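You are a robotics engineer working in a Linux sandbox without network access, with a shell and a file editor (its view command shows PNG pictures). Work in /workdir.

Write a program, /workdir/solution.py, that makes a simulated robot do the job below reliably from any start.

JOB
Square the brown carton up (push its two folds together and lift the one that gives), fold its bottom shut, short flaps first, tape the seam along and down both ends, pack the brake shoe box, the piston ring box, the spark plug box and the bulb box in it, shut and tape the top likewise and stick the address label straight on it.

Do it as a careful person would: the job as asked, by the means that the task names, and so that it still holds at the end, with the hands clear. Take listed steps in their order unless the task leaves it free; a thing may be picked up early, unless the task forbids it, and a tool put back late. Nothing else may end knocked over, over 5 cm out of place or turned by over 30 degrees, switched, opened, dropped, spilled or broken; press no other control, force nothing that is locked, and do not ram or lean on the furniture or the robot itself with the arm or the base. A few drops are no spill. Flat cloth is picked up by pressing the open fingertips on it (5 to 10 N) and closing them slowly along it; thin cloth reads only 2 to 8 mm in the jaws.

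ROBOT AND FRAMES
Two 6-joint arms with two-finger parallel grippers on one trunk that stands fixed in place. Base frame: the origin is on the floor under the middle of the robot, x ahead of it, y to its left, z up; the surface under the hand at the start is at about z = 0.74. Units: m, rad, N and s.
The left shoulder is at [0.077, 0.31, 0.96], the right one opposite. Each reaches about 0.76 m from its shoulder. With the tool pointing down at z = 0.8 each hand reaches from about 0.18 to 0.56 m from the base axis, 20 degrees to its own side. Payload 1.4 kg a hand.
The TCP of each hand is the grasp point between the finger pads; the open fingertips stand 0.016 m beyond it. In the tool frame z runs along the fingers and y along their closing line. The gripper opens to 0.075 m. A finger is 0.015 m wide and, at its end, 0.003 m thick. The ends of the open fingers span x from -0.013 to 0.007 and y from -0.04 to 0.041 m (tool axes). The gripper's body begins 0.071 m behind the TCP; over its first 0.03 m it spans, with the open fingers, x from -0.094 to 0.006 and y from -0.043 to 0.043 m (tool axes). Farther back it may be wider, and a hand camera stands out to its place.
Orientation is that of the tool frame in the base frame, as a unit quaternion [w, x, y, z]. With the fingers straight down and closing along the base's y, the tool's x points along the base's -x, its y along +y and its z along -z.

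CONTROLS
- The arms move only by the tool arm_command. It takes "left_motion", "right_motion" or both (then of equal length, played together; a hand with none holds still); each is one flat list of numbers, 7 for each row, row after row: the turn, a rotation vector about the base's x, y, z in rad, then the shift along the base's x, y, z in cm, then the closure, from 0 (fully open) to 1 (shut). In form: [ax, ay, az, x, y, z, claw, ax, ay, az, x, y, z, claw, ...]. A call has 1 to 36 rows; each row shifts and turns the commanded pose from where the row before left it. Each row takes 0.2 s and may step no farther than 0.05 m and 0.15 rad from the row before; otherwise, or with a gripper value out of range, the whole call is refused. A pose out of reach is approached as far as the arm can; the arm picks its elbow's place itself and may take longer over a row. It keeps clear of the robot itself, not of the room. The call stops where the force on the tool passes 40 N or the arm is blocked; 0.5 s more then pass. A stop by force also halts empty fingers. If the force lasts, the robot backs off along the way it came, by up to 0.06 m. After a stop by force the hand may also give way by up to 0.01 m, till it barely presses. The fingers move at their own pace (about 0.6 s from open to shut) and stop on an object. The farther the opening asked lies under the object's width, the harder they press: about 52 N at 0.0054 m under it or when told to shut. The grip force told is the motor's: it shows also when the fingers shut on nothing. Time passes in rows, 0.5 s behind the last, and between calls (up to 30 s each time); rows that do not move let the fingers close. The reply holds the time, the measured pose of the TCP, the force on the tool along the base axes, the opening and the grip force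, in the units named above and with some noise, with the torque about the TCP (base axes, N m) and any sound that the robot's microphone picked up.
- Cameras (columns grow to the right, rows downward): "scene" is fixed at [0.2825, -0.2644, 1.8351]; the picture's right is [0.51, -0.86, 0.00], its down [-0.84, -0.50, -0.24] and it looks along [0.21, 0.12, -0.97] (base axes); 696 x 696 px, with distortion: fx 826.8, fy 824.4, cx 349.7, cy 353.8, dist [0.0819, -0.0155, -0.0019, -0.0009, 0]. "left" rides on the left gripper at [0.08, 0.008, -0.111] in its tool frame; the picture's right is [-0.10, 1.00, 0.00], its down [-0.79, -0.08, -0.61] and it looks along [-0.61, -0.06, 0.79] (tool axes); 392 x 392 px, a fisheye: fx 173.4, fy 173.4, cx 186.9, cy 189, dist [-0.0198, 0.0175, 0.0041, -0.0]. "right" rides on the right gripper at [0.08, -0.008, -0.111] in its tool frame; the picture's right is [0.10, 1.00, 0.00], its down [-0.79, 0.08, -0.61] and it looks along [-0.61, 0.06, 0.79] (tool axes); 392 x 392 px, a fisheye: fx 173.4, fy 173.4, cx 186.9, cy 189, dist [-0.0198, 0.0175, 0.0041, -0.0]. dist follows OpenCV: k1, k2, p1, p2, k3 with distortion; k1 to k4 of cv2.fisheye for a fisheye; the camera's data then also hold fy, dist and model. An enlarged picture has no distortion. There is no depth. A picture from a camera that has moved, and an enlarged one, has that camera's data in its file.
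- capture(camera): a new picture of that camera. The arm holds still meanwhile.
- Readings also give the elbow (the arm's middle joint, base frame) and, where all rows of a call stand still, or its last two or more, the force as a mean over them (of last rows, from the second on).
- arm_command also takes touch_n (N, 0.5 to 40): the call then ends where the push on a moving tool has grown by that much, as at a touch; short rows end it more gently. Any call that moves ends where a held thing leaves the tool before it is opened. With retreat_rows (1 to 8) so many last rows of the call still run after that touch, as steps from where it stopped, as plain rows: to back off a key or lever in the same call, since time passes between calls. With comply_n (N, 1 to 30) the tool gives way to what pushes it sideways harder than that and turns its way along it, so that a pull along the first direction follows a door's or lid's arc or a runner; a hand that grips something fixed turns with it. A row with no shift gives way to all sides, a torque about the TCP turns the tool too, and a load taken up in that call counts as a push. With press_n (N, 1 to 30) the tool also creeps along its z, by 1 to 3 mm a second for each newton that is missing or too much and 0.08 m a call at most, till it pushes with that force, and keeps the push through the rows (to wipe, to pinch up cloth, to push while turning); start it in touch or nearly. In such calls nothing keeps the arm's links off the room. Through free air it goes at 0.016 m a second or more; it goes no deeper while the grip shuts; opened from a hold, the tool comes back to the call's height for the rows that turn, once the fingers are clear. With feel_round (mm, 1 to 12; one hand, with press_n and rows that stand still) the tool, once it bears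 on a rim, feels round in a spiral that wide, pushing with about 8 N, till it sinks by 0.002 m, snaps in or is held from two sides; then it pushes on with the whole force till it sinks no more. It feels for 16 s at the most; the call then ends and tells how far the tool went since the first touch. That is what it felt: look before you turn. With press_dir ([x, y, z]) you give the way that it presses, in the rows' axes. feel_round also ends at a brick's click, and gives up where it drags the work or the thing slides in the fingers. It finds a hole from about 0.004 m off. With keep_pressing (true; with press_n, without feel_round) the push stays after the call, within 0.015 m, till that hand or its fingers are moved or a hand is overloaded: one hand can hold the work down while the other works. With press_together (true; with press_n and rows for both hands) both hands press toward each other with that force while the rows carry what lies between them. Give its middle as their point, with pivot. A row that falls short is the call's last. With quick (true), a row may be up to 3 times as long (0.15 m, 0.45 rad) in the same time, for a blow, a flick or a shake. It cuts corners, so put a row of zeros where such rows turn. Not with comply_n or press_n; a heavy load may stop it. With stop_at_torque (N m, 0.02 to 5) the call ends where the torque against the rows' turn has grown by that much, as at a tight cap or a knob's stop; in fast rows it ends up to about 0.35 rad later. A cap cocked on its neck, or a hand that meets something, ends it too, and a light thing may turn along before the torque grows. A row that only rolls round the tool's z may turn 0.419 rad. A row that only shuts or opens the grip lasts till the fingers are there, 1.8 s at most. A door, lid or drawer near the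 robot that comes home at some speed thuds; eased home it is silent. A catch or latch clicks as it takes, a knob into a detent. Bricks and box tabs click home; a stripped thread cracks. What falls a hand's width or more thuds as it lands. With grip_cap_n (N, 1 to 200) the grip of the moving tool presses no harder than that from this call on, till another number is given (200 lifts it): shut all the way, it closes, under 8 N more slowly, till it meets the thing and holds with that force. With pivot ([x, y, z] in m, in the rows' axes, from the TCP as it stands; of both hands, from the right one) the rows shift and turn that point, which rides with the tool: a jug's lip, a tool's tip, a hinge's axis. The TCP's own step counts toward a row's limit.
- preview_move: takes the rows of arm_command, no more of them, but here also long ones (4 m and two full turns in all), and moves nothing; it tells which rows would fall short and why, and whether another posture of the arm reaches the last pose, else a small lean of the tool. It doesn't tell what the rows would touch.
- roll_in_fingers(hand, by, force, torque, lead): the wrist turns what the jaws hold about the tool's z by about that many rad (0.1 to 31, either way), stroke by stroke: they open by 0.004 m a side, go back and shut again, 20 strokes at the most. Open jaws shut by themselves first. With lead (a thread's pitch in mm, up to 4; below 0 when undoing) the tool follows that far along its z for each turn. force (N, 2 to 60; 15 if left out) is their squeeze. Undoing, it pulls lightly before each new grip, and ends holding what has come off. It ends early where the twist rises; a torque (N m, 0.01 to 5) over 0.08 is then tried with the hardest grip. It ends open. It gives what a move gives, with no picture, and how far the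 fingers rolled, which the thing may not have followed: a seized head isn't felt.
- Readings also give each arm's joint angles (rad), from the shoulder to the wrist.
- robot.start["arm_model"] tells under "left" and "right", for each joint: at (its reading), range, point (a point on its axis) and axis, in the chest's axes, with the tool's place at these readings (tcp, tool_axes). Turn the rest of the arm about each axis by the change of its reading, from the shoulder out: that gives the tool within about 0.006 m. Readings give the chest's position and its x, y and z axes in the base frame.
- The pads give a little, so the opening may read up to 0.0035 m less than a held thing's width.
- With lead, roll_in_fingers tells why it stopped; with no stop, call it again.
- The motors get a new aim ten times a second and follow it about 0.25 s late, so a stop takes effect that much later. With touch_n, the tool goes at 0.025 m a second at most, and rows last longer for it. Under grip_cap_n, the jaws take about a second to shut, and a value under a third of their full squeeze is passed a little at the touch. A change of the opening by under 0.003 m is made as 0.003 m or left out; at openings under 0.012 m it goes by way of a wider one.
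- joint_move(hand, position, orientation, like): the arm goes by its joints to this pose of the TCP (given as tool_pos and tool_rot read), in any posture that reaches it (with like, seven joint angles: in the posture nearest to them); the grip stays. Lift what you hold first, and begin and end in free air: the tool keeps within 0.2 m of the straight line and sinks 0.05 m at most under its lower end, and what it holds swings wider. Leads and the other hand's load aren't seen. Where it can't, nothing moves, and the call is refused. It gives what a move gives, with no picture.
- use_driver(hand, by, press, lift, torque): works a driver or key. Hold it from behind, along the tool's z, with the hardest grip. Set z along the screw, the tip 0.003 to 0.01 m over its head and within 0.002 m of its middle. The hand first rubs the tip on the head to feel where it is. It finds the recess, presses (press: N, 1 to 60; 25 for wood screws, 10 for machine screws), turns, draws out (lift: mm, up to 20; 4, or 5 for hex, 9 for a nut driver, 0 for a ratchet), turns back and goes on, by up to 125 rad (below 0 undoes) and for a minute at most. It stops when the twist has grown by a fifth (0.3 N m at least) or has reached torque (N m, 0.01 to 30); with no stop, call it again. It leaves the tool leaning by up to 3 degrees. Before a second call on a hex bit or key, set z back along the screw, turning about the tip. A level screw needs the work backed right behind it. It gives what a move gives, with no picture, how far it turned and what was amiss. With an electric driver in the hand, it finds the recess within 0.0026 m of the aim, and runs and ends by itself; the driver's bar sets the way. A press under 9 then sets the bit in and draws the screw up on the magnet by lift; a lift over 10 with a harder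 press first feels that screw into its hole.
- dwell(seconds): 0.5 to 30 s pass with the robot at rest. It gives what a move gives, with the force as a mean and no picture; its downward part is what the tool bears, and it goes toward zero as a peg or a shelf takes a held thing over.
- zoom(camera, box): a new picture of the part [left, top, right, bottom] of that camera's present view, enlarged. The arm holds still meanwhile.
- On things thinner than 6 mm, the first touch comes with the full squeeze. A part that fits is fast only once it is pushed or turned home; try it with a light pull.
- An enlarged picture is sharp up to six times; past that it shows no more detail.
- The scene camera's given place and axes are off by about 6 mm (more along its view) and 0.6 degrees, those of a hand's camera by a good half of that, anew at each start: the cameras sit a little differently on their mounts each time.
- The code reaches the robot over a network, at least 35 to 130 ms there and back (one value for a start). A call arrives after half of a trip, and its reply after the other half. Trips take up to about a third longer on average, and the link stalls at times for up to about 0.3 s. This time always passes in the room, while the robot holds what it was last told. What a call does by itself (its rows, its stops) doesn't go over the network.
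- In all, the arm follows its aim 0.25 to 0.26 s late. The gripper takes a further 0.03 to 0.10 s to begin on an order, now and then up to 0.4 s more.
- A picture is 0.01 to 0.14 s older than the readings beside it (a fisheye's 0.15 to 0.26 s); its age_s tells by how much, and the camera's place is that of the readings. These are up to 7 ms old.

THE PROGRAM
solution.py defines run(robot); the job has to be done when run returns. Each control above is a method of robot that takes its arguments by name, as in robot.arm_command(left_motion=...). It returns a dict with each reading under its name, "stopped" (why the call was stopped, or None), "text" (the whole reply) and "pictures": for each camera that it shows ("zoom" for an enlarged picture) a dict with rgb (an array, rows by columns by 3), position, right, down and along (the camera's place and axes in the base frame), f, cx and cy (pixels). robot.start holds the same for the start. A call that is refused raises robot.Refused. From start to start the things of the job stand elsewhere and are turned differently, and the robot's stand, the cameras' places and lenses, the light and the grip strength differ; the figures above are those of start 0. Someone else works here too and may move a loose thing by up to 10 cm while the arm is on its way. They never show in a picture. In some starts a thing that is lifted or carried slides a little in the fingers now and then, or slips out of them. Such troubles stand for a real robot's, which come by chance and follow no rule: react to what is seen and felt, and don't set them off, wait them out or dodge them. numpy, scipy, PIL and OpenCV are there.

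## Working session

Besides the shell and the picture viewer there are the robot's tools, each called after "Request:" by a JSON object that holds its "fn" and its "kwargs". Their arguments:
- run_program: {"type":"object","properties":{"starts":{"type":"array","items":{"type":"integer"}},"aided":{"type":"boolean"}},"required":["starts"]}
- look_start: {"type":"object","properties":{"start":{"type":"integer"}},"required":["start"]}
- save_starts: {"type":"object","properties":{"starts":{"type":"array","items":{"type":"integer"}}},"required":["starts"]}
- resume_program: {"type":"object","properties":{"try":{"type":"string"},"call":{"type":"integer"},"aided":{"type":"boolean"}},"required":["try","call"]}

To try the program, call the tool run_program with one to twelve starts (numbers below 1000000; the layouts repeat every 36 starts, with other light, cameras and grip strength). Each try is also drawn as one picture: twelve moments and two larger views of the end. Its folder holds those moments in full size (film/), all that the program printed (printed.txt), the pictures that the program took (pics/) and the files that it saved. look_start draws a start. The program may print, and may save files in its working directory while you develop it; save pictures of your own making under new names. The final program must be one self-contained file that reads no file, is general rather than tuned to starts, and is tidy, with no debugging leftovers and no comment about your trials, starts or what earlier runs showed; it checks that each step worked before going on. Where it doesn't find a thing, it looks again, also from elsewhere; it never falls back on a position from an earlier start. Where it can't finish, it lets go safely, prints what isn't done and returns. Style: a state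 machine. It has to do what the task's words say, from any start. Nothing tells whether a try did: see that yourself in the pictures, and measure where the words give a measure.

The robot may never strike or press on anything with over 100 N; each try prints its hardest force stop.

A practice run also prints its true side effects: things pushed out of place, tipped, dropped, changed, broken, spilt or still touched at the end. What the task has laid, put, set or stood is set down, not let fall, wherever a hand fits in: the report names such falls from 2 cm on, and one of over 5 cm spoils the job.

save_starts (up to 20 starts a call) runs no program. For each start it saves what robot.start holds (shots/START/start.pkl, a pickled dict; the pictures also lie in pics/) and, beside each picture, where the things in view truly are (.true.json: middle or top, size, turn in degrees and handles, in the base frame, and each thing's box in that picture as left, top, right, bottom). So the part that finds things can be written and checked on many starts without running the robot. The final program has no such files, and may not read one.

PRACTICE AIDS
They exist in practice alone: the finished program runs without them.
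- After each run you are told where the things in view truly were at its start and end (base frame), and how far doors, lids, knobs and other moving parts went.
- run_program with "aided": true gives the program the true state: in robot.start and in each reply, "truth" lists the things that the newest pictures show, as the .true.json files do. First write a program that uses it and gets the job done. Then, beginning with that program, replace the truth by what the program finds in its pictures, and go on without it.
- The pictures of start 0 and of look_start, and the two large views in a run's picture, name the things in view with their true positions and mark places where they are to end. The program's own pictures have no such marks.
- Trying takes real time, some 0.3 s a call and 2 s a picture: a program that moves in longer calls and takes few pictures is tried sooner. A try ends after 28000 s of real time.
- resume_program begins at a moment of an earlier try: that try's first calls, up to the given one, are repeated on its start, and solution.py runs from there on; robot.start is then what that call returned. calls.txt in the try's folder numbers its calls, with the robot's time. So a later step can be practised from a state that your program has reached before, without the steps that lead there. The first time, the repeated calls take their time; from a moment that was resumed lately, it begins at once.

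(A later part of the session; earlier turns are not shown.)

View /workdir/tmp/a.png

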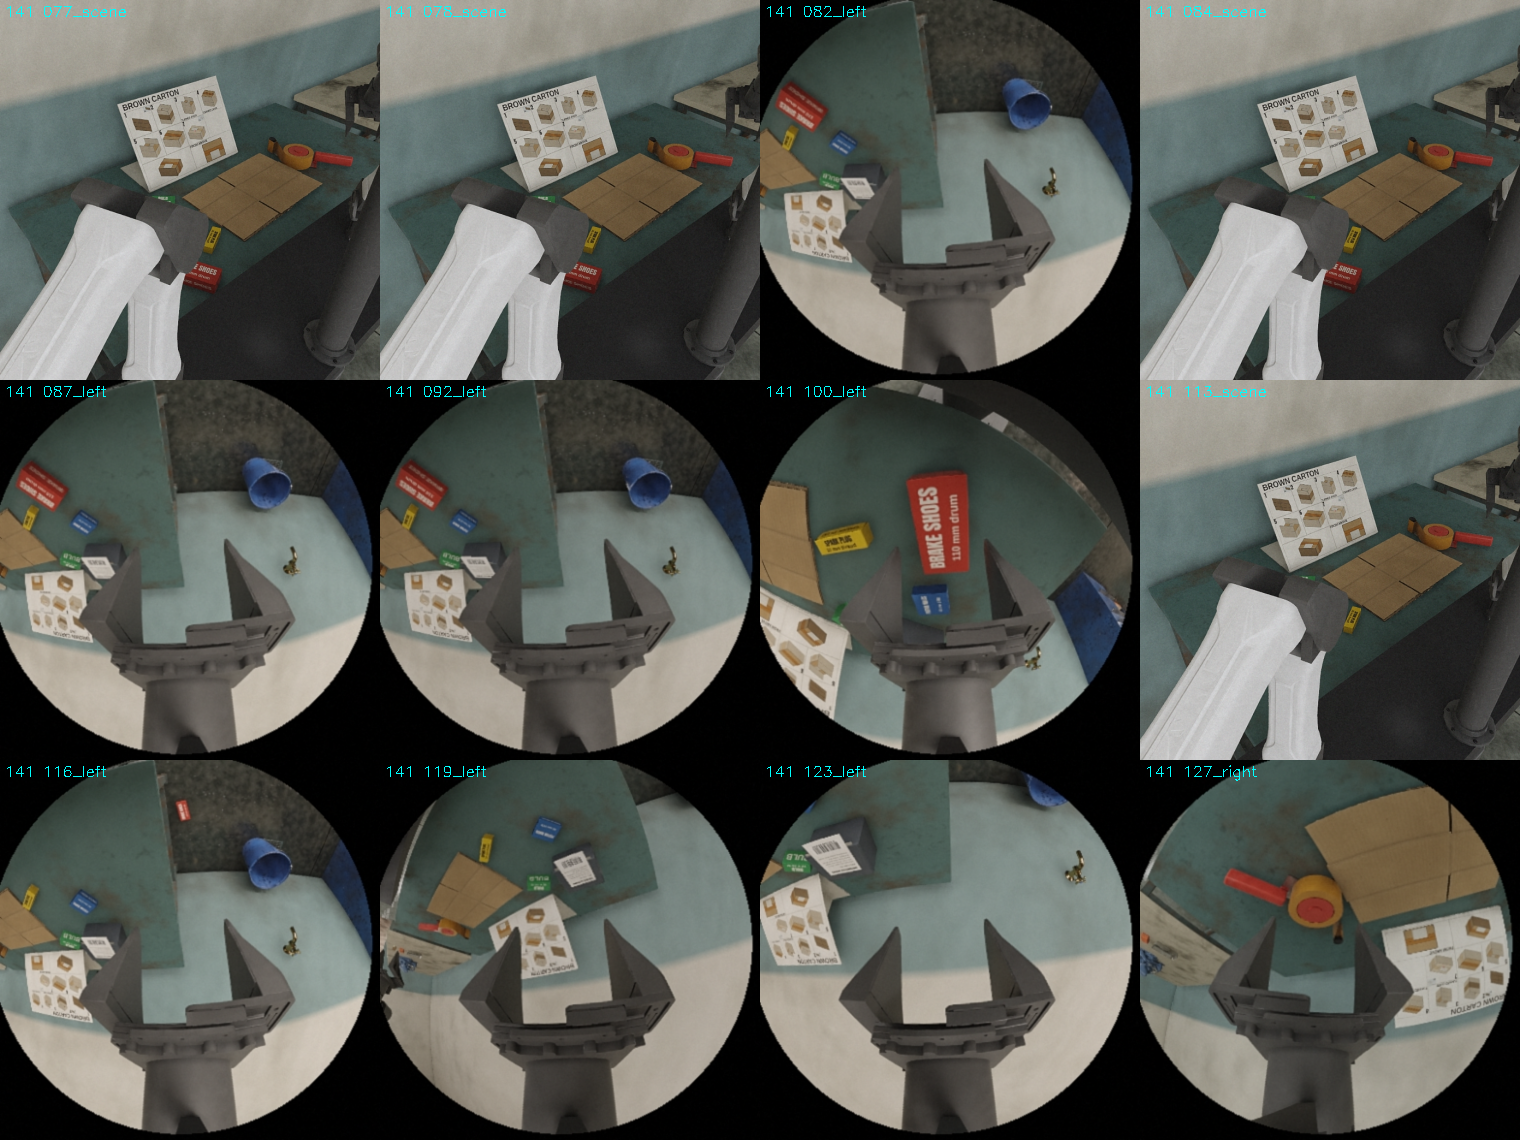

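```bash
cd /workdir && cat plan.py
```

```text
from arm import *
from itertools import islice, product

# --------------------------------------------------------------------------
# The things
# --------------------------------------------------------------------------
LONG, SHORT, WALL = 0.24, 0.17, 0.1014      # the carton between its creases
CARD, FLAP = 0.0035, 0.086
FLAT, FOLD_HEIGHT = 4, 0.0094               # the most degrees of a flat carton, and where its raised fold then is
OUTSIDE = vec(SHORT + 2 * CARD, LONG + 2 * CARD, WALL + 2 * CARD)
UPRIGHT, UPSIDE_DOWN = TABLE + CARD + WALL, TABLE + FLAP + WALL     # heights of the upper creases
SIDES = ('left', 'right', 'near', 'far')
ITEMS = {'brake shoe box': vec(0.115, 0.055, 0.036), 'piston ring box': vec(0.058, 0.056, 0.020),
         'spark plug box': vec(0.085, 0.026, 0.024), 'bulb box': vec(0.075, 0.040, 0.038)}
LABEL, FEEDER = vec(0.114, 0.076, 0.0), vec(0.118, 0.12, 0.075)
LABEL_FREE = 0.101                          # of its length stands out of the pinch
GUN = vec(0.307, 0.125, 0.058)              # lying on its side, x from the handle to the roller
HANDLE, ROLLER = vec(-0.056, -0.0175, -0.002), vec(0.142, -0.052, 0.0)
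HUB = vec(0.037, 0.008, 0.025)
PLATE = np.array([(x, y, -0.028) for x, y in ((-0.039, -0.037), (-0.039, 0.021), (0.07, 0.021), (0.145, -0.045), (0.145, -0.056))])
HANDLE_SECTION, ROLLER_RADIUS, HUB_RADIUS, ROLL_RADIUS = (0.023, 0.032), 0.012, 0.037, 0.055


class Tube:
    """The carton lying on a long wall, flat or opened; f runs through it, away from the robot."""

    def __init__(self, xy, yaw, angle, shut=False):
        self.c, self.yaw, self.angle = vec(xy[0], xy[1], TABLE), yaw, angle
        self.shut = shut              # at its far end
        self.f, self.a, _ = rot(Z, yaw).T

    def moved(self, xy, yaw):
        return Tube(xy, yaw, self.angle, self.shut)

    def bent(self, angle):
        """At another angle, with its middle where it was."""
        return Tube(self.c + SHORT / 2 * (cos(angle) - cos(self.angle)) * self.a, self.yaw, angle, self.shut)

    def stop(self):
        """The fold that stays on the table."""
        return self.c + (LONG / 2 + 0.001) * self.a

    def fold(self, angle, length=SHORT + 0.004):
        """The fold that rises."""
        return self.c - LONG / 2 * self.a + length * (sin(angle) * Z - cos(angle) * self.a)

    def blocks(self):
        rising = self.fold(self.angle, SHORT + CARD * sin(self.angle))
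        folds = [self.stop(), self.fold(0, 0), rising, rising + LONG * self.a]
        cut = FLAP * self.shut
        walls = [Block((p + q) / 2 + CARD / 2 * Z - cut / 2 * self.f, (WALL + 2 * flap - cut, CARD, norm(q - p)),
                       frame(q - p, self.f))
                 for p, q, flap in zip(folds, folds[1:] + folds[:1], (FLAP, FLAP - 0.004) * 2)]
        bottom = Block(np.mean(folds, axis=0) + WALL / 2 * self.f, (CARD, LONG, SHORT), rot(Z, self.yaw))
        return walls + [bottom] * self.shut


class Box:
    """The carton standing; f is its forward axis, a runs along the seam to the left."""

    def __init__(self, xy, yaw, rim, angle=None):
        self.c, self.yaw, self.rim = vec(xy[0], xy[1], rim), yaw, rim
        self.R = rot(Z, yaw)
        self.f, self.a, _ = self.R.T
        self.angle = dict(angle or dict.fromkeys(SIDES, 0.0))     # of the upper flaps, inward

    def moved(self, xy, yaw):
        return Box(xy, yaw, self.rim, self.angle)

    def out(self, side):
        return {'left': self.a, 'right': -self.a, 'near': -self.f, 'far': self.f}[side]

    def crease(self, side):
        if side in ('near', 'far'):
            return self.c + SHORT / 2 * self.out(side)
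        return self.c + LONG / 2 * self.out(side) - 0.004 * Z

    def axes(self, side, angle):
        """The way a flap runs from its crease, and its outward normal."""
        out = self.out(side)
        return cos(angle) * Z - sin(angle) * out, cos(angle) * out + sin(angle) * Z

    def on(self, side, angle, reach, off=0.0):
        along, normal = self.axes(side, angle)
        return self.crease(side) + reach * along + (CARD + off) * normal

    def blocks(self):
        blocks = []
        for side, angle in self.angle.items():
            out, crease = self.out(side), self.crease(side)
            across, width = np.cross(Z, out), LONG if side in ('near', 'far') else SHORT
            along, normal = self.axes(side, angle)
            height = crease[2] - TABLE
            blocks += [Block(crease + CARD / 2 * out - height / 2 * Z, (CARD, width, height),
                             np.column_stack([out, across, Z])),
                       Block(self.on(side, angle, FLAP / 2, -CARD / 2), (CARD, width, FLAP),
                             np.column_stack([normal, across, along]))]
        return blocks + [Block(self.c - WALL * Z, (SHORT, LONG, CARD), self.R)] * (self.rim < UPSIDE_DOWN)


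def lying(xy, yaw, size, under=TABLE):
    return Block(vec(xy[0], xy[1], under + size[2] / 2), size, rot(Z, yaw))


# --------------------------------------------------------------------------
# How the hands go about each step
# --------------------------------------------------------------------------
def resting(hand):
    """Places for an idle hand, farther and farther out of the way."""
    return [Aim(vec(x, y * hand.side, 1.0), tool(azimuth * hand.side, tilt), hand.aim.grip) for x, y, azimuth, tilt
            in ((0.22, 0.5, 50, 30), (0.13, 0.57, 75, 30), (0.06, 0.7, 90, 50), (-0.12, 0.66, 116, 50))]


def postures(hand, middle, blocks, seed):
    """Poses as unlike as can be from which the hand's camera sees a point, in a handy order."""
    ways = np.random.default_rng(seed).uniform((0.28, -0.1, 0.88, -90, 0, -100), (0.56, 0.3, 1.0, 90, 65, 100), (2500, 6))
    p, R = ways[:, :3] * (1, hand.side, 1), np.array([tool(*way[3:]) for way in ways])
    q, sight = hand.solve(p, R), middle - p + 0.11 * R[..., 2]
    seen = (sight * (R @ (-0.3, 0, 0.95))).sum(1) > 0.9 * np.linalg.norm(sight, axis=1)
    q = q[seen & (scores(hand, p, R) > 0.9) & (hand.gaps(q, blocks, 0.075) > 0.04)]
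    chosen, order = [q[0]], [hand.q]
    while len(chosen) < 9:
        chosen.append(q[np.argmax(np.linalg.norm(q[:, None] - chosen, axis=-1).min(1))])
    while chosen:
        order.append(chosen.pop(np.argmin([norm(angles - order[-1]) for angles in chosen])))
    return [hand.aim_at(angles, OPEN) for angles in order[1:]]


def slanted(toward, forward, x):
    """Fingers down, leaning by (direction, degrees) two ways."""
    return frame(-Z + sum(np.tan(np.radians(lean)) * way for way, lean in (toward, forward)), x)


def from_side(side, lean, flip=1):
    """Fingers down, leaning in from a side; the camera is on that side unless flipped."""
    return frame(-cos(lean) * Z - sin(lean) * side, flip * (cos(lean) * side - sin(lean) * Z))


def dragging(hand, tubes, blocks):
    """The aims by which a hand's fingertips take the flat carton with them through these poses."""
    ways = []
    for forward, tilt in product((-0.09, -0.035, 0.035), (10, 25, 40)):
        points = [tube.c + (0.14 * hand.side - 0.06) * tube.a + forward * tube.f + 0.012 * Z for tube in tubes]
        aims = [Aim(point, tool(bearing(point - hand.base), tilt), SHUT, push=-9 * Z) for point in points]
        ways.append((min(ease(hand, aims + [aims[0].by(0.04 * Z)], blocks), 0.9) - 2 * abs(forward) - tilt / 200, aims))
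    return max(ways, key=lambda way: way[0])[1]


def squeeze(tube, angle, force, leans):
    """The edges of two fingertips press the folds toward each other.

    A flat carton gives only if both bear at half the height of a fold, so the hands lean by as much
    as brings their leading edges there when their trailing edges stand on the table."""
    stop, fold = tube.stop(), tube.fold(angle)
    width = (FOLD_HEIGHT - 0.0075 * sin(11)) / sin(leans[1]) - 0.0055 if leans[1] else 0.0
    return (Aim(stop + 0.003 * tube.a, slanted((-tube.a, leans[0]), (tube.f, 6), -tube.f), SHUT,
                push=-0.88 * force * tube.a - (2 + force / 7) * Z),
            Aim(fold + (CARD if tube.angle < FLAT else -0.002) * Z, slanted((tube.a, leans[1]), (tube.f, 11), -tube.f),
                closure(width), force * unit(stop - fold) - 1.5 * Z * (angle < FLAT), TIP + (width / 2 + 0.003) * Y))


def beside_folds(tube, leans):
    return [aim.by(0.02 * side * tube.a + 0.06 * Z) for aim, side in zip(squeeze(tube, tube.angle, 0, leans), (1, -1))]


def bend(tube, angle, sideways, down):
    """The back of the right hand's finger bears on the risen fold."""
    lean = np.interp(angle, (60, 90, 115), (0, -24, -46))
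    corner = tube.fold(angle) - 0.003 * (sin(angle) * tube.a + cos(angle) * Z)
    return Aim(corner, slanted((tube.a, lean), (tube.f, 11), -tube.f), SHUT, sideways * tube.a - down * Z,
               vec(-0.002, 0.0045, 0.005))


def roll_up(tube, box, far_end, slant, along):
    """The left hand holds the near upper flap of a lying carton and rolls it over its far edge."""
    half = OUTSIDE[0] / 2
    edge, crease = vec(far_end, 0, -half), vec(-WALL / 2, 0, half - CARD / 2)
    held = vec(0.016 - FLAP, along, 0)
    grip = frame(heading(-slant), -heading(-slant - 90))
    first, last = tube.c + far_end * tube.f, box.c * (1, 1, 0) + TABLE * Z - half * box.f
    aims, late = [], far_end < FLAP
    for pitch, share, lift, lead in ((0, 0, 0, 0), (10, 0.1, 4, 8), (22, 0.5, 8, 10), (34, 0.9, 6, 12), (45, 1, 0, 12),
                                     (57, 1, -4, 10), (70, 1, -4, 2), (80, 1, -2, -4), (90, 1, 0, -8)):
        share = min(1, pitch / 70) if late else share
        R = rot(Z, tube.yaw + share * (box.yaw - tube.yaw)) @ rot(Y, pitch)
        flap = R @ rot(Y, lead)
        point = first + share * (last - first) + lift / 1000 * Z + R @ (crease - edge) + flap @ held
        aims.append(Aim(point, flap @ rot(Y, 12 * (pitch == 0)) @ grip, SHUT, at=ZERO))
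    return aims


def spring(side, angle):
    """The moment with which a crease resists."""
    return (0.15 + 0.25 * np.radians(angle)) * (1.4 if side in ('near', 'far') else 1)


def push_flap(box, side, angle, R, width, reach=0.064, share=1.0, at=TIP):
    return Aim(box.on(side, angle, reach, 0.003), R, closure(width), at=at,
               push=-share * spring(side, angle) / reach * box.axes(side, angle)[1])


def fold_short(box, side, angle):
    """The left hand's open fingertips keep the carton from turning; the right hand's are shut."""
    def planned(*values):
        return np.interp(angle, (0, 30, 60, 90, 120), values)

    share = planned(1, 1, 0.9, 0.7, 0.6)
    if side == 'left':
        return push_flap(box, side, angle, from_side(box.a, planned(52, 48, 42, 33, 26)), 0.06, share=share)
    R = (rot(box.a, -planned(38, 36, 30, 18, 15)) @ from_side(-box.a, planned(45, 43, 38, 22, 12))
         @ rot(Z, planned(35, 40, 45, 38, 20)))
    return push_flap(box, side, angle, R, 0.0, share=share)


def pinch(box, side, angle, aside=0.1, slant=63, reach=0.05, flip=1):
    """A hand holds a long flap; unless told otherwise, from the left by its left end."""
    along = box.axes(side, angle)[0]
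    return Aim(box.on(side, angle, reach, -CARD / 2) + aside * box.a,
               frame(-cos(slant) * along - sin(slant) * box.a, flip * (cos(slant) * box.a - sin(slant) * along)),
               closure(0.04), at=ZERO)


def towing(hands, box, xy, turn, blocks):
    """The hand that can best draw the open carton to a place or half way there, its aims, and where the carton gets to."""
    choices = []
    for share, hand, side in product((1, 0.5), hands, ('near', 'far')):
        boxes = [box.moved(box.c[:2] + k * (xy - box.c[:2]), box.yaw + k * turn) for k in np.linspace(0, share, 4)]
        own = 2 * SIDES.index(side) + 1
        for aside, slant, flip in product((0, 0.05, 0.1), (10, 30, 48, 63), (1, -1)):
            aims = [pinch(there, side, box.angle[side], hand.side * aside, hand.side * slant, 0.064, flip) for there in boxes]
            merit = min(ease(hand, [aims[i], aims[i].by(-0.05 * aims[i].R[:, 2])],
                             blocks + boxes[i].blocks()[:own] + boxes[i].blocks()[own + 1:]) for i in (0, -1))
            if merit > 0:
                choices.append((min(merit, 0.8) + 0.3 * share - aside + merit / 50, hand, aims, boxes[-1]))
    if not choices:
        raise Trouble('the carton is out of reach')
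    return max(choices, key=lambda choice: choice[0])[1:]


def bar(box):
    """The slope of the right hand's fingers lies across both short flaps."""
    return Aim(box.c + 0.012 * box.a + 0.035 * box.f - 0.003 * Z, rot(Z, -5) @ from_side(-box.a, 44, -1), SHUT,
               at=vec(-0.045, 0, -0.018))


def shove_near(box, angle):
    return push_flap(box, 'near', angle, from_side(-box.f, 35), 0.05, 0.06, 0.6).by(-0.03 * box.a)


def hook_far(box, angle):
    """The left hand's outer finger draws the far flap down; while the crease is stiff, it leans on the flap's very edge."""
    def planned(*values):
        return np.interp(angle, (0, 12, 22, 32, 45, 60, 70), values)

    width = planned(0.075, 0.063, 0.053, 0.045, 0.045, 0.045, 0.045)
    R = rot(box.a, -planned(12, 20, 27, 30, 18, 7, 0)) @ from_side(box.a, planned(46, 48, 50, 52, 50, 45, 41))
    aim = push_flap(box, 'far', angle, R, width, planned(0.074, 0.076, 0.076, 0.075, 0.07, 0.061, 0.056),
                    planned(1.2, 1.2, 1.25, 1.25, 1.15, 1, 0.9), vec(-0.002, width / 2, 0.016))
    return aim.by(0.078 * box.a - 0.002 * box.axes('far', angle)[1])


def hold_seam(box):
    """The left hand has a fingertip on each long flap."""
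    return Aim(box.c + 0.072 * box.a + (CARD + 0.002) * Z, from_side(box.a, 37), closure(0.052), push=-16 * Z)


def gun_grip(lean, aside, flip):
    """The tool's axes in the gun's."""
    return rot(X, aside) @ frame(sin(lean) * X - cos(lean) * Z, flip * X)


TAPE_GRIP = gun_grip(18, -5, 1)
CARRY_GRIPS = ([gun_grip(lean, aside, -1) for lean, aside in ((10, 0), (20, 0), (30, 0), (30, -10), (40, -10))]
               + [gun_grip(lean, aside, 1) for lean, aside in product((10, -5, -20, 25), (0, -10, 10))])
GUN_REST = lying(vec(0.37, -0.53, 0) - rot(Z, 42) @ HANDLE, 42, GUN)
GUN_POSES = ((0, 0, 0.029), (-90, -21, 0.049), (180, -4, 0.027), (90, -7, 0.047))    # roll, pitch and height at rest
GUN_HALF_OVER = (-100, -18, 0.054)                                                  # from where it sinks on to its back
GUN_BALLS = ((vec(0.037, 0.008, 0), 0.058), (ROLLER, 0.025), (vec(0.1, -0.03, 0), 0.03), (vec(-0.13, -0.018, 0), 0.016))


def gun_at(xy, yaw, pose):
    roll, pitch, height = pose
    return Block(vec(xy[0], xy[1], TABLE + height), GUN, rot(Z, yaw) @ rot(Y, pitch) @ rot(X, roll))


def reel(gun, radius=ROLL_RADIUS, low=-HUB[2]):
    """The roll of tape, or its hub, as a star of blocks."""
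    size = 2 * radius * cos(11.25), 2 * radius * sin(11.25), HUB[2] - low
    return [Block(gun.centre + gun.R @ (HUB - size[2] / 2 * Z), size, gun.R @ rot(Z, angle)) for angle in np.arange(0, 180, 22.5)]


def roll_of(gun):
    return min((pose[0] for pose in GUN_POSES), key=lambda roll: norm(rot(X, roll)[2] - gun.R[2]))


def on_handle(gun, grip):
    return Aim(gun.centre + gun.R @ HANDLE, gun.R @ grip, closure(0.06), at=ZERO)


def poking(hand, gun, blocks):
    """The fingertips push a gun that stands on an edge over on to its side, or draw one that lies flat nearer."""
    hub, side = gun.centre + gun.R @ (*HUB[:2], 0), gun.R[:, 2]
    if abs(roll_of(gun)) == 90:
        path = [(hub + out * side + up * Z, ZERO) for out, up in ((0.06, 0.1), (0.06, 0.03), (-0.022, 0.03), (-0.022, 0.1))]
    else:
        way = (GUN_REST.centre - gun.centre) * (1, 1, 0)
        way, top = min(norm(way), 0.15) * unit(way), hub + GUN[2] / 2 * Z
        path = [(top + 0.05 * Z, ZERO), (top, ZERO), (top, -8 * Z), (top + way, 6 * unit(way) - 8 * Z), (top + way, -8 * Z),
                (top + way, ZERO), (top + way + 0.05 * Z, ZERO)]
    ways = [[Aim(point, tool(bearing(hub - hand.base), tilt, roll), SHUT, push) for point, push in path]
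            for tilt, roll in product((10, 30, 45, 60), (0, 30, -30, 60, -60, 90, -90))]
    merits = [min(ease(hand, aims, blocks), ease(hand, aims[:2], reel(gun)) + 0.5 * (len(aims) > 4), 0.8) for aims in ways]
    if max(merits) < 0:
        raise Trouble('the tape gun is out of reach')
    return ways[np.argmax(merits)]


def roller(box, along, height, lean, push=ZERO):
    """The gun's roller is at a place on the line of the seam, the height counted from the lid."""
    x, y = -cos(48 - lean) * box.a - sin(48 - lean) * Z, cos(48 - lean) * Z - sin(48 - lean) * box.a
    return Aim(box.c + along * box.a + (CARD + height) * Z, np.column_stack([x, y, np.cross(x, y)]) @ TAPE_GRIP,
               SHUT, push, TAPE_GRIP.T @ (ROLLER - HANDLE))


def straddle(hand, boxes, corner, blocks):
    """The ways in which the open fingers can straddle an upright edge of the carton in each of its poses."""
    choices = []
    for flip, lean in product((1, -1), (0, 10, 20, 30)):
        aims = []
        for box in boxes:
            out, edge = unit(box.R @ corner), box.R @ (corner * OUTSIDE / 2)
            point = box.c + edge - 0.022 * out + (CARD - 0.024) * Z
            slope, across = np.tan(np.radians(lean)) * unit((point - hand.base) * (1, 1, 0)), np.cross(Z, out)
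            aims.append(Aim(point, frame(slope - 0.5 * across * (slope @ across) - Z, flip * out), closure(0.06),
                            push=-3.5 * unit(edge)))
        merit = min(ease(hand, [aims[i], aims[i].by(0.04 * Z - 0.02 * unit(aims[i].push))], blocks + [
            Block(boxes[i].c - 0.06 * Z, (SHORT - 0.03, LONG - 0.03, 0.1), boxes[i].R)]) for i in (0, -1))
        choices.append((min(merit, ease(hand, aims), 0.8) - lean / 150, aims, np.array([hand.angles(aim) for aim in aims])))
    return choices


def turning(hands, box, xy, turn, blocks):
    """The aims by which both hands carry two opposite corners through as much of a turn as they can."""
    choices = []
    for step, side in product({min(abs(turn), most) for most in (85, 70, 55, 40, 25, 14)}, (1, -1)):
        there = xy if step == abs(turn) else vec(min(xy[0], 0.425), -0.11)
        boxes = [box.moved(box.c[:2] + k * (there - box.c[:2]), box.yaw + k * step * np.sign(turn))
                 for k in np.linspace(0, 1, 5)]
        corner = vec(side, 1, 0)
        corner *= np.sign(boxes[2].R @ (corner * OUTSIDE) @ heading(125))
        merit, left, right = max(
            ((min(one[0], two[0], hands[0].apart(one[2], two[2]).min() / 0.06 - 0.7) + (one[0] + two[0]) / 50, one[1], two[1])
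             for one, two in product(*(straddle(hand, boxes, hand.side * corner, blocks) for hand in hands))),
            key=lambda choice: choice[0])
        choices.append((min(merit, 0.3) + 0.02 * merit + (step + 30 * (step == abs(turn))) / 1000,
                        merit, left, right, boxes[-1]))
    return max(choices, key=lambda choice: choice[0])[1:]


def tipping(hand, box, forward):
    """A hand has a pad on an end wall and its other finger on the near wall while the carton tips forward."""
    out, inset, rise, height = hand.side * box.a, 0.04, 0.025, 0.127
    first = box.c * (1, 1, 0) + (inset - OUTSIDE[0] / 2) * box.f
    last = box.c * (1, 1, 0) + forward * box.f
    aims = []
    for share in np.linspace(0, 1, 7):
        tipped = rot(box.a, 90 * share)
        lever = tipped @ ((inset - OUTSIDE[0]) * box.f + height * Z)
        y = tipped @ unit(np.sqrt(0.075 ** 2 - inset ** 2 - rise ** 2) * out + inset * box.f - rise * Z)
        pitch = 50 + 36 * share
        z = cos(pitch) * box.f - sin(pitch) * Z
        z = unit(z - out * (z @ y) / (out @ y))
        point = first + share * (last - first) + (TABLE + lever[2] + 0.004 * sin(180 * share)) * Z
        aims.append(Aim(point + OUTSIDE[1] / 2 * out - 0.0375 * y, frame(z, hand.side * np.cross(y, z)), OPEN))
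    return aims


SKEWS = (0, 8, -8, 18, -18, 28, -28, 40, -40, 50, -50)      # that the jaws take out as they close


class Grasp:
    """A way to hold an item from above, told in axes that lie level with x along the jaws' slot."""

    def __init__(self, item, quarter, skew, tilt, lean, along):
        self.size = item.size[[1, 0, 2]] if quarter % 2 else item.size
        length, self.width, height = self.size
        self.R = rot(X, lean) @ tool(0, tilt)
        self.grip = closure(self.width / cos(skew) + 0.028)
        lowest = 0.004 + opening(self.grip) / 2 * abs(sin(lean)) + 0.005 * sin(tilt)
        self.offset = vec(along * length, 0, max(lowest, height - 0.028) + 0.016 * cos(tilt))
        self.yaw = bearing(item.R[:, 0]) + 90 * quarter
        self.pick = self.at(item.centre, self.yaw, item.centre[2] - height / 2)
        self.pick.R = rot(Z, skew) @ self.pick.R
        self.fits = (self.width / cos(skew) + 0.015 * abs(sin(skew)) < 0.063
                     and lowest + self.width / 2 * abs(sin(lean)) < height - 0.01)
        self.cost = abs(skew) / 80 + abs(lean) / 60 + abs(along) + (tilt / 70) ** 2

    def at(self, xy, yaw, under):
        """The hand's aim with the item standing at a place."""
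        return Aim(vec(xy[0], xy[1], under) + rot(Z, yaw) @ self.offset, rot(Z, yaw) @ self.R, self.grip, at=ZERO)

    def balls(self):
        radius = norm(self.size[1:]) / 2
        return np.array([[*(self.R.T @ (vec(x, 0, self.size[2] / 2) - self.offset)), radius]
                         for x in vec(-0.4, 0, 0.4) * self.size[0]])


def grasps(hand, item, blocks, tilts, skews=SKEWS[:7], leans=(0,), alongs=(0,)):
    """The grasps that the hand can reach, the best first, each with its merit."""
    every = [Grasp(item, *way) for way in product(range(4), skews, tilts, leans, alongs)
             if item.size[1 - way[0] % 2] < 0.06]
    every = [grasp for grasp in every if grasp.fits]
    if not every:
        return []
    p, R = np.array([grasp.pick.point for grasp in every]), np.array([grasp.pick.R for grasp in every])
    width = opening(every[0].grip)
    merits = np.minimum(scores(hand, p, R, blocks, width, TABLE - 0.012), scores(hand, p + 0.07 * Z, R))
    rated = [(min(merit, 0.7) - grasp.cost, grasp) for merit, grasp in zip(merits, every) if merit > 0.2]
    return sorted(rated, key=lambda pair: -pair[0])


def entry(grasp, box, along, row, under):
    """The way of a held item from above the flaps down into the carton."""
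    low = grasp.at(box.c + along * box.a + row * box.f, box.yaw - 90, under).but(grip=SHUT)
    top = box.rim + FLAP - under
    return [low.by(up * Z - inward * row * box.f, R=rot(box.f, -raised) @ low.R)
            for up, inward, raised in ((top + 0.04, 0.7, 22), (top - 0.03, 0.7, 8), (top - 0.09, 0.6, 0), (0.045, 0, 0), (0, 0, 0))]


def label_grip(skew, flip):
    """The tool's axes in those of the label's pinched end."""
    return rot(Z, skew) @ frame(X, flip * Y)


def peeling(label, pitch, grip):
    """The left hand comes to the end of the label that stands out from the feeder, pinches it and lifts it."""
    way = label.R[:, 0]
    pinch = Aim(label.centre - (LABEL_FREE - LABEL[0] / 2) * way, label.R @ rot(Y, pitch) @ grip, closure(0.034))
    return [pinch.by(-0.038 * way), pinch] + [
        pinch.by(ahead * way + up * Z, grip=SHUT) for ahead, up in ((0.002, 0.02), (0.01, 0.045), (0.02, 0.11))]


def label_place(box):
    """The label's place on the near half of the lid, with x to the right."""
    return Block(box.c - 0.042 * box.f + CARD * Z, LABEL, box.R @ rot(Z, -90))


def lay_label(place, grip):
    """The way down on which the label's free end lands first and the rest follows it, kept straight."""
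    way = place.R[:, 0]
    return [Aim(place.centre + (LABEL[0] / 2 - np.sqrt(LABEL_FREE ** 2 - min(height, 0.045) ** 2)) * way + height * Z,
                place.R @ rot(Y, pitch) @ grip, SHUT) for height, pitch in
            ((0.08, 14), (0.065, 14), (0.045, 14), (0.03, 17), (0.015, 22), (0.005, 27))]


def hold_corner(box):
    """The left hand bears on the lid beside the label."""
    return Aim(box.c + 0.105 * box.a + 0.06 * box.f + (CARD + 0.002) * Z, from_side(box.a, 45), closure(0.02), push=-10 * Z)


def dab(place, along, across=0.0, push=ZERO):
    """The right hand's shut fingertips are on the label."""
    return Aim(place.centre + place.R @ (along, across, 0), place.R @ slanted((-X, 22), (Y, 10), -Y), SHUT, push)


def dabbing(place, along, across=0.0):
    aim = dab(place, along, across)
    return [aim.by(0.012 * Z), aim, aim.but(push=-7 * Z)]
```

```bash
cd /workdir && cat eye.py | sed -n 1,135p; sed -n 182,360p eye.py; cat tmp/off.py
```

```text
from vis import *

# --------------------------------------------------------------------------
# Finding the things
# --------------------------------------------------------------------------
COLOURS = {**dict(zip(ITEMS, ('red', 'blue', 'yellow', 'green'))), 'label': 'white', 'carton': 'card'}
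FLAW_SPREAD = np.r_[np.radians((0.8, 0.8, 0.8, 3, 2, 3)), [0.015] * 3, np.radians([0.3] * 3)]
MOUNT_SPREAD = np.r_[[0.006] * 3, np.radians([0.6] * 3)]
FINGER_HULL = np.array([(-0.015, -0.002, 0.019), (0.009, -0.002, 0.019), (0.009, 0.005, 0.019), (-0.015, 0.005, 0.019),
                        (0.009, -0.002, -0.071), (0.009, 0.03, -0.06), (-0.09, -0.002, -0.065), (-0.09, 0.03, -0.065)])
PALM_HULL = np.array(list(product((-0.09, 0.014), (-0.055, 0.055), (-0.062, -0.09, -0.12, -0.2))))
CAMERA_HULL = np.array(list(product((0.0, 0.105), (-0.03, 0.03), (-0.08, -0.15))))
CIRCLE = np.array([heading(angle) for angle in range(0, 360, 20)])
SPOKES = np.array([unit(way) for way in product((-1, 0, 1), repeat=3) if any(way)])


def placed(thing, x):
    """A thing as it lies on the table, with another x, y and yaw."""
    if isinstance(thing, Block):
        return Block(vec(x[0], x[1], thing.centre[2]), thing.size, rot(Z, x[2]))
    return thing.moved(x[:2], x[2])


def place_of(thing):
    return vec(*thing.centre[:2], bearing(thing.R[:, 0])) if isinstance(thing, Block) else vec(*thing.c[:2], thing.yaw)


def blocks_of(thing):
    return [thing] if isinstance(thing, Block) else thing.blocks()


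def feeder(label):
    return lying(label.centre + 0.026 * label.R[:, 0], bearing(label.R[:, 0]), FEEDER)


def red_parts(gun):
    """The gun's handle, and the hub of its roll."""
    return [Block(gun.centre + gun.R @ (-0.0935, HANDLE[1], 0), (0.12, HANDLE_SECTION[0], 0.028), gun.R)] + reel(gun, HUB_RADIUS, HUB[2])


def sketch(view, gun):
    """A picture that holds 1 where the gun's handle would show, 2 for its tape, 3 for its hub and 4 for its plate."""
    eye, image = (view.lens.position - gun.centre) @ gun.R, np.zeros(view.shape, np.uint8)
    handle, face = (1, (corners(red_parts(gun)[0]) - gun.centre) @ gun.R), HUB * (1, 1, np.sign(eye[2]))
    parts = [(2, np.vstack([centre + radius * CIRCLE + side * HUB[2] * Z for side in (1, -1)]))
             for centre, radius in ((HUB * (1, 1, 0), ROLL_RADIUS), (ROLLER, ROLLER_RADIUS))] + [(3, face + HUB_RADIUS * CIRCLE)]
    for value, points in ([handle] + parts if eye[0] > 0 else parts + [handle]) + [(4, PLATE)] * int(eye[2] < 0):
        view.paint(image, gun.centre + points @ gun.R.T, value)
    return image * (1 - view.hidden)


class Eye:
    """Finds things by their colours and outlines, with cameras whose true places it works out first."""

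    def __init__(self, arms):
        self.arms = arms
        self.mounts = dict.fromkeys(('scene', 'left', 'right'), np.zeros(6))    # shift and turn, in the lens's axes
        self.scene = Lens(arms.robot.start['pictures']['scene'])
        self.edges = None             # the table's near and left edge

    # ---- pictures --------------------------------------------------------
    @staticmethod
    def true_lens(told, mount, hand=None, chain=None, q=None):
        lens = told.moved(turned(told.R @ mount[3:]), told.position, told.R @ mount[:3])
        if hand:
            (p, R), (true_p, true_R) = hand.told.chain(q)[:2], chain.chain(q)[:2]
            lens = lens.moved(true_R @ R.T, p, true_p - p)
        return lens

    def view(self, hand=None, around=None):
        """A picture by a hand's camera or by the scene camera, this one enlarged around a point if given."""
        camera = hand.name if hand else 'scene'
        if hand:
            self.arms.wait(0.8)
        if around is None:
            picture = self.arms.read(self.arms.robot.capture(camera=camera))['pictures'][camera]
        else:
            half = min(340, 0.3 * self.scene.scale(around))
            middle = np.clip(self.scene.project(around), half, 695 - half)
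            box = [int(edge) for edge in (*(middle - half), *(middle + half))]
            picture = self.arms.read(self.arms.robot.zoom(camera=camera, box=box))['pictures']['zoom']
        told = Lens(picture)
        view = View(picture['rgb'], self.true_lens(told, self.mounts[camera], hand, hand, hand and hand.q))
        view.taken = told, hand, hand and hand.q
        for arm in self.arms.hands:
            self.blot(view, arm, arm is hand)
        return view

    @staticmethod
    def blot(view, hand, own):
        """Marks where an arm hides the room."""
        p, R, joints, _ = hand.chain(hand.q)
        hulls = [(FINGER_HULL + hand.width / 2 * Y) * (1, side, 1) for side in (1, -1)] + [PALM_HULL]
        hulls += [ball[:3] + ball[3] * SPOKES for ball in hand.carried] + [CAMERA_HULL] * (not own)
        hulls = [p + hull @ R.T for hull in hulls]
        if not own:
            links = np.vstack([joints[1:5], p + R @ (-0.044, 0, -0.166)])
            hulls += [np.vstack([a + 0.058 * SPOKES, b + 0.058 * SPOKES]) for a, b in zip(links, links[1:])]
        for hull in hulls:
            if own or ((hull - view.lens.position) @ view.lens.R[:, 2]).min() > 0:
                view.paint(view.hidden, hull)

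    def hiding(self, hand, aim):
        """The share of the working area that an arm would hide from the scene camera."""
        points = np.array(list(product(np.arange(0.22, 0.72, 0.04), np.arange(-0.42, 0.36, 0.04), (TABLE, 0.95))))
        p, _, joints, _ = hand.chain(hand.angles(aim))
        links = np.vstack([joints[1:5], p])
        rays = points - self.scene.position
        arm = np.linspace(links[:-1], links[1:], 5).reshape(-1, 1, 3) - self.scene.position
        return np.mean(np.linalg.norm(np.cross(arm, rays), axis=-1).min(0) < 0.07 * np.linalg.norm(rays, axis=1))

    @staticmethod
    def fit(view, model, colour, start, spread):
        """Brings a model's outline on to the one in the picture; it has to be near it already."""
        reach = np.clip(0.008 * view.lens.scale(model(start)[0].centre), 4, 9)
        x, (outline,) = adjust(lambda x: [(view, view.lens, model(x), colour, ())], start, spread,
                               (reach, 0.6 * reach, 3, 2.5))
        return x, outline

    # ---- the cameras' true places ------------------------------------------
    @staticmethod
    def sightings(view, lens, things, before):
        return [(view, lens, blocks_of(thing), COLOURS[name], before[name]) for name, thing in things.items()]

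    def align(self, view, things, before):
        """The outlines of known things in a picture of a hand that may be some degrees off."""
        _, hand, q = view.taken
        pivot, marks = hand.chain(q)[0], []
        for name, thing in things.items():
            inside = [block.centre + (k * CORNERS * block.size) @ block.R.T for block in blocks_of(thing)
                      for k in ((0.9, 0.6) if name == 'carton' else (0.5,))]
            marks.append((cv2.GaussianBlur(view.evidence(COLOURS[name]), (0, 0), 2), np.vstack(inside)))

        def lens(x):
            return view.lens.moved(turned(x[3:]), pivot, x[:3])
    # ---- things ----------------------------------------------------------
    def table(self, view):
        cells = np.uint8(view.map(view.mask('table'), TABLE, (0.17, -0.6), (1.0, 0.7)) > 0.5)
        cells = cv2.morphologyEx(cells, cv2.MORPH_OPEN, np.ones((7, 7), np.uint8))
        near = np.argmax(cells.sum(1) > 40)
        columns = cells[near:near + 150].sum(0)
        left = len(columns) - np.argmax(columns[::-1] > 0.4 * np.percentile(columns[400:475], 80))
        self.edges = max(0.2, 0.17 + CELL * near), -0.6 + CELL * left

    def region(self, right):
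        return vec(self.edges[0] - 0.05, right), vec(0.9, self.edges[1] + 0.03)

    def find(self, view, name, shapes, region):
        """The best fit of any of the shapes on any large patch of the thing's colour, or None."""
        colour, found = COLOURS[name], []
        for shape in shapes:
            patches = view.patches(colour, shape.centre[2] + shape.size[2] / 4, *region)
            for patch in [patch for patch in patches if 0.3 < patch.size[:2].prod() / shape.size[:2].prod() < 4][:2]:
                for turn in (0, 90):
                    x, worth = view.match(lambda x: [placed(shape, x)], colour, place_of(patch) + turn * Z, (0.004, 0.004, 8), 3)
                    block = placed(shape, x)
                    around = view.share([Block(block.centre, block.size + (0.08, 0.08, 0), block.R)], colour)
                    if view.share([block], colour) > max(0.55, 1.7 * around) and x[1] < self.edges[1]:
                        found.append((worth * (1 if shape is shapes[0] else 0.88), shape, x))
        if not found:
            return None
        _, shape, x = max(found, key=lambda entry: entry[0])
        x, outline = self.fit(view, lambda x: [placed(shape, x)], colour, x, vec(0.02, 0.02, 20))
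        return placed(shape, x) if outline.met > 0.55 else None

    def item(self, view, name, carton):
        """An item that lies on any of its faces, on the table or on the flat carton."""
        def lying_at(under):
            shapes = [lying(ZERO, 0, ITEMS[name][order], under) for order in ([0, 1, 2], [0, 2, 1], [1, 2, 0])]
            return self.find(view, name, shapes, self.region(-0.42))

        item = lying_at(TABLE)
        if item and isinstance(carton, Tube) and min(block.distance(item.centre) for block in carton.blocks()) < item.size[2] / 2:
            return lying_at(TABLE + 2 * CARD)
        return item

    def item_again(self, view, name, item):
        """An item near where it was, with its axes named as they were."""
        found = self.find(view, name, [item], (item.centre[:2] - 0.17, item.centre[:2] + 0.17))
        if not found:
            return item if view.share([item], COLOURS[name]) > 0.6 else None
        turn = wrap(place_of(found)[2] - place_of(item)[2], 90 if item.size[0] - item.size[1] < 0.004 else 180)
        return item.moved(found.centre, rot(Z, turn))

    @staticmethod
    def inside(view, name, box):
        """Whether an item shows in the open carton."""
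        hollow = Block(box.c - WALL / 2 * Z, (SHORT, LONG, WALL), box.R)
        return view.share([hollow], COLOURS[name]) > 0.01

    def label(self, view):
        """The label on its feeder, with x away from the robot."""
        label = self.find(view, 'label', [lying(ZERO, 0, LABEL, TABLE + FEEDER[2])], self.region(-0.2))
        return label and placed(label, vec(*label.centre[:2], wrap(place_of(label)[2], 180)))

    def label_near(self, view, label):
        """The label about where it is thought to be, in the hand or on the lid, or None."""
        def model(x):
            return [label.moved(label.centre + (*x[:2], 0), rot(Z, x[2]))]

        x, _ = view.match(model, 'white', ZERO, (0.008, 0.008, 8))
        x, outline = self.fit(view, model, 'white', x, vec(0.01, 0.01, 10))
        return model(x)[0] if outline.met > 0.4 and view.share(model(x), 'white') > 0.5 else None

    def leaflet(self, view, label):
        """A block round the leaflet, which stands across the back of the table."""
        for rim in view.rims('white', TABLE, (self.edges[0] + 0.3, -0.8), (self.edges[0] + 0.62, 0.3))[:1]:
            if label:
                rim = rim[~hides(Block(label.centre, LABEL + 0.03, label.R), view.lens.position, np.insert(rim, 2, TABLE, 1))]
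            if len(rim) > 300:
                hull = cv2.convexHull(rim)[:, 0]
                hull = np.insert(hull[hull[:, 0] < hull[:, 0].min() + 0.13], 2, 0.87, 1)
                ends = min(zip(hull, np.roll(hull, 1, 0)), key=lambda ends: 3 * (ends[0] + ends[1])[0] - abs(ends[0] - ends[1])[1])
                R = rot(Z, wrap(bearing(ends[0] - ends[1]) + 90, 180))
                foot = (hull - ends[0]) @ R
                low, high = np.sort(foot[foot[:, 0] < 0.03, 1])[[0, -1]]
                return Block(ends[0] + R @ (0.1, (low + high) / 2, 0), (0.2, high - low, 0.27), R)
        return None

    def carton_anywhere(self, view, *states):
        """The carton in one of these states, wherever it has got to."""
        for patch in view.patches('card', TABLE + 0.05, (self.edges[0] - 0.12, -0.62), (self.edges[0] + 0.44, 0.3))[:1]:
            return self.carton(view, *(state.moved(patch.centre, state.yaw + turn) for state in states for turn in (0, 40, -40)))
        return None

    def overview(self, view):
        """Whatever shows of the things as they lie at first."""
        self.table(view)
        carton = self.carton_anywhere(view, Tube(ZERO, 0, 2))
        things = {name: self.item(view, name, carton) for name in ITEMS}
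        label = self.label(view)
        things.update(label=label, carton=carton, leaflet=self.leaflet(view, label))
        return {name: thing for name, thing in things.items() if thing}

    def gun(self, view):
        """The gun on either side or either edge, or None."""
        def total(images, pose, x):
            parts = sketch(view, gun_at(x, x[2], pose))
            masks = [np.uint8(parts == value) for value in (1, 2, 3)]
            return np.array([(cv2.mean(image, mask)[0], cv2.countNonZero(mask)) for image, mask in zip(images, masks)]).T

        colours, region, found = ('red', 'tape', 'red'), ((self.edges[0] - 0.1, -0.9), (0.8, -0.1)), []
        evidence = [view.evidence(colour) for colour in colours]
        seeds = [patch.centre for colour in colours[:2] for patch in view.patches(colour, TABLE + 0.045, *region)[:2]]
        for pose in GUN_POSES if seeds else ():
            def worth(x):
                return np.dot(*total(evidence, pose, x))

            parts = HUB + 0.025 * Y * (pose[0] == 180), HANDLE - 0.04 * X
            start = max((vec(*(seed - gun_at(ZERO, yaw, pose).R @ part)[:2], yaw)
                         for seed, part, yaw in product(seeds, parts, range(0, 360, 15))), key=worth)
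            x, merit = climb(worth, start, (0.016, 0.016, 12), 5)
            shares, areas = total([view.mask(colour) for colour in colours], pose, x)
            if areas[:2].min() > 20 and min(shares[0], np.average(shares[1:], weights=areas[1:])) > 0.6:
                found.append((merit, pose, x))
        if not found:
            return None
        _, pose, x = max(found, key=lambda entry: entry[0])
        if pose is GUN_POSES[0]:
            x, _ = self.fit(view, lambda x: red_parts(gun_at(x, x[2], pose)), 'red', x, vec(0.02, 0.02, 20))
        return gun_at(x, x[2], pose)

    def carton(self, view, *guesses):
        """The carton in whichever of the guessed states fits best, or None."""
        def state(guess, x):
            return placed(guess, x).bent(x[3]) if len(x) > 3 else placed(guess, x)

        found = []
        for guess in guesses:
            free = isinstance(guess, Tube) and not guess.shut and guess.angle > 5
            for trial in [guess] + [guess.bent(angle) for angle in (2, 15, 30, 45, 60, 72, 110) if free]:
                x, worth = view.match(lambda x: placed(trial, x).blocks(), 'card', place_of(trial), (0.016, 0.016, 6))
                doubt = 0.01 * (trial is not guess) + 0.6 * min(norm(x[:2] - trial.c[:2]), 0.06)
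                found.append((worth * (1 - doubt), placed(trial, x), x, free and trial.angle > 5))
        _, guess, x, free = max(found, key=lambda entry: entry[0])
        if isinstance(guess, Box):
            guess = self.flaps(view, guess)
        x = np.r_[x, guess.angle] if free else x
        x, outline = self.fit(view, lambda x: state(guess, x).blocks(), 'card', x, vec(0.01, 0.01, 5, 2)[:len(x)])
        carton = state(guess, x)
        self.quality = outline.met, view.share(carton.blocks(), 'card')  #DEV
        if outline.met < 0.2 or view.share(carton.blocks(), 'card') < 0.55:
            return None
        return self.flaps(view, carton) if isinstance(carton, Box) else carton

    @staticmethod
    def flaps(view, box):
        """The carton with its upper flaps at the angles where their free edges show."""
        light = cv2.GaussianBlur(np.log(view.rgb.sum(2)), (0, 0), 0.8)
        found = box.moved(box.c, box.yaw)
        for index, side in enumerate(SIDES):
            if box.angle[side] >= 90:
                continue
            across = np.cross(Z, box.out(side)) * (SHORT if index < 2 else LONG)
            angles = np.arange(-30, 100, 1.5)
            points = np.array([box.on(side, angle, FLAP, -CARD / 2) for angle in angles])[:, None]
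            points = points + np.linspace(-0.42, 0.42, 25)[:, None] * across
            pixels = view.lens.project(points)
            step = unit((pixels[0, -1] - pixels[0, 0])[::-1] * (1, -1)) * 0.0025 * view.lens.scale(box.c)
            seen = sample(view.hidden, pixels, 0, 1) == 0
            for block in [block for i, block in enumerate(box.blocks()) if i != 2 * index + 1]:
                seen &= ~hides(block, view.lens.position, points + 0.004 * Z)
            contrast = np.minimum(abs(sample(light, pixels + step) - sample(light, pixels - step)), 0.4)
            worth = (contrast * seen).sum(1) / (seen.sum(1) + 4)
            found.angle[side] = angles[np.argmax((worth + 0.02) * (1 + 2 * np.exp(-((angles - box.angle[side]) / 20) ** 2)))]
        return found

    @staticmethod
    def taped(view, box):
        """The shares of the seam's right half and of its left half that tape covers."""
        seam = box.c + CARD * Z + np.linspace(0, 0.112, 20)[:, None] * np.array([[-box.a], [box.a]])
        near, far, *bare = (sample(view.strength * view.mask('card'), view.lens.project(seam + aside * box.f))
                            for aside in (-0.006, 0.006, -0.065, 0.065))
        return (np.minimum(near, far) > max(0.52, 1.9 * np.median(bare))).mean(1)
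"""offline helpers"""
import sys; sys.path.insert(0,'/workdir')
from dev import *
from builtins import print
import json,time,warnings; warnings.simplefilter('ignore')
class Bot:
    def __init__(s,start): s.start=start; s.pic=None
    def capture(s,camera): return {'pictures':{camera:s.pic or s.start['pictures'][camera]}}
    def zoom(s,camera,box): return {'pictures':{'zoom':s.pic}}
def eye_for(n):
    st=pickle.load(open('/workdir/shots/%d/start.pkl'%n,'rb')); st.pop('text',None); a=Arms(Bot(st)); return Eye(a)
def truth(n,cam='scene'): return {t['name']:t for t in json.load(open('/workdir/shots/%d/pics/000_%s.true.json'%(n,cam)))['things']}
SF=pickle.load(open('/workdir/tmp/scenefit.pkl','rb'))
def true_mount(e,n):
    x=SF[n]; x=x[0] if isinstance(x,tuple) else x; R=e.scene.R; e.mounts['scene']=np.r_[R.T@x[:3],R.T@x[3:6]]
def replay(e,r,hand=None):
    for h,q,w,c in zip(e.arms.hands,r['q'],r['w'],r['carried']): h.q,h.width,h.carried=q,w,c
    e.arms.robot.pic={**r['pic'],'rgb':cv2.imdecode(r['pic']['rgb'],1)}
    return e.view(hand and getattr(e.arms,hand))
def draw(view,blocks,k=1,colour=(0,255,0),im=None):
    if im is None: im=cv2.resize(np.clip(view.rgb*(1-0.3*view.hidden[...,None])+30*view.hidden[...,None]*np.array([1,0,1]),0,255).astype(np.uint8)[...,::-1],None,fx=k,fy=k)
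    for b in blocks:
        for a,c in corners(b)[RIDGES]:
            cv2.polylines(im,[np.int32(((view.lens.project(np.linspace(a,c,6))+0.5)*k-0.5)*16)],False,colour,1,cv2.LINE_AA,4)
    return im
def sheet(ims,cols,size,f='/workdir/tmp/a.png'):
    ims=[cv2.resize(i,(size,size),interpolation=cv2.INTER_AREA) for i in ims]
    while len(ims)%cols: ims.append(ims[0]*0)
    cv2.imwrite(f,np.vstack([np.hstack(ims[i:i+cols]) for i in range(0,len(ims),cols)]))
def restore(st,r):
    e=eye_for(st%36); e.mounts,e.edges=r['mounts'],r['edges']; e.arms.wait=lambda t:None
    for h,d in zip(e.arms.hands,r['flaws']): h.offsets,h.base,h.stance=d
    return e,replay(e,r,r['hand'])
def look(run,st,n): return min(records('/workdir/runs/%s_start%d/looks.pkl'%(run,st)),key=lambda r:abs(r['n']-n))
def logs(run,st): return list(records('/workdir/runs/%s_start%d/log2.pkl'%(run,st)))
```

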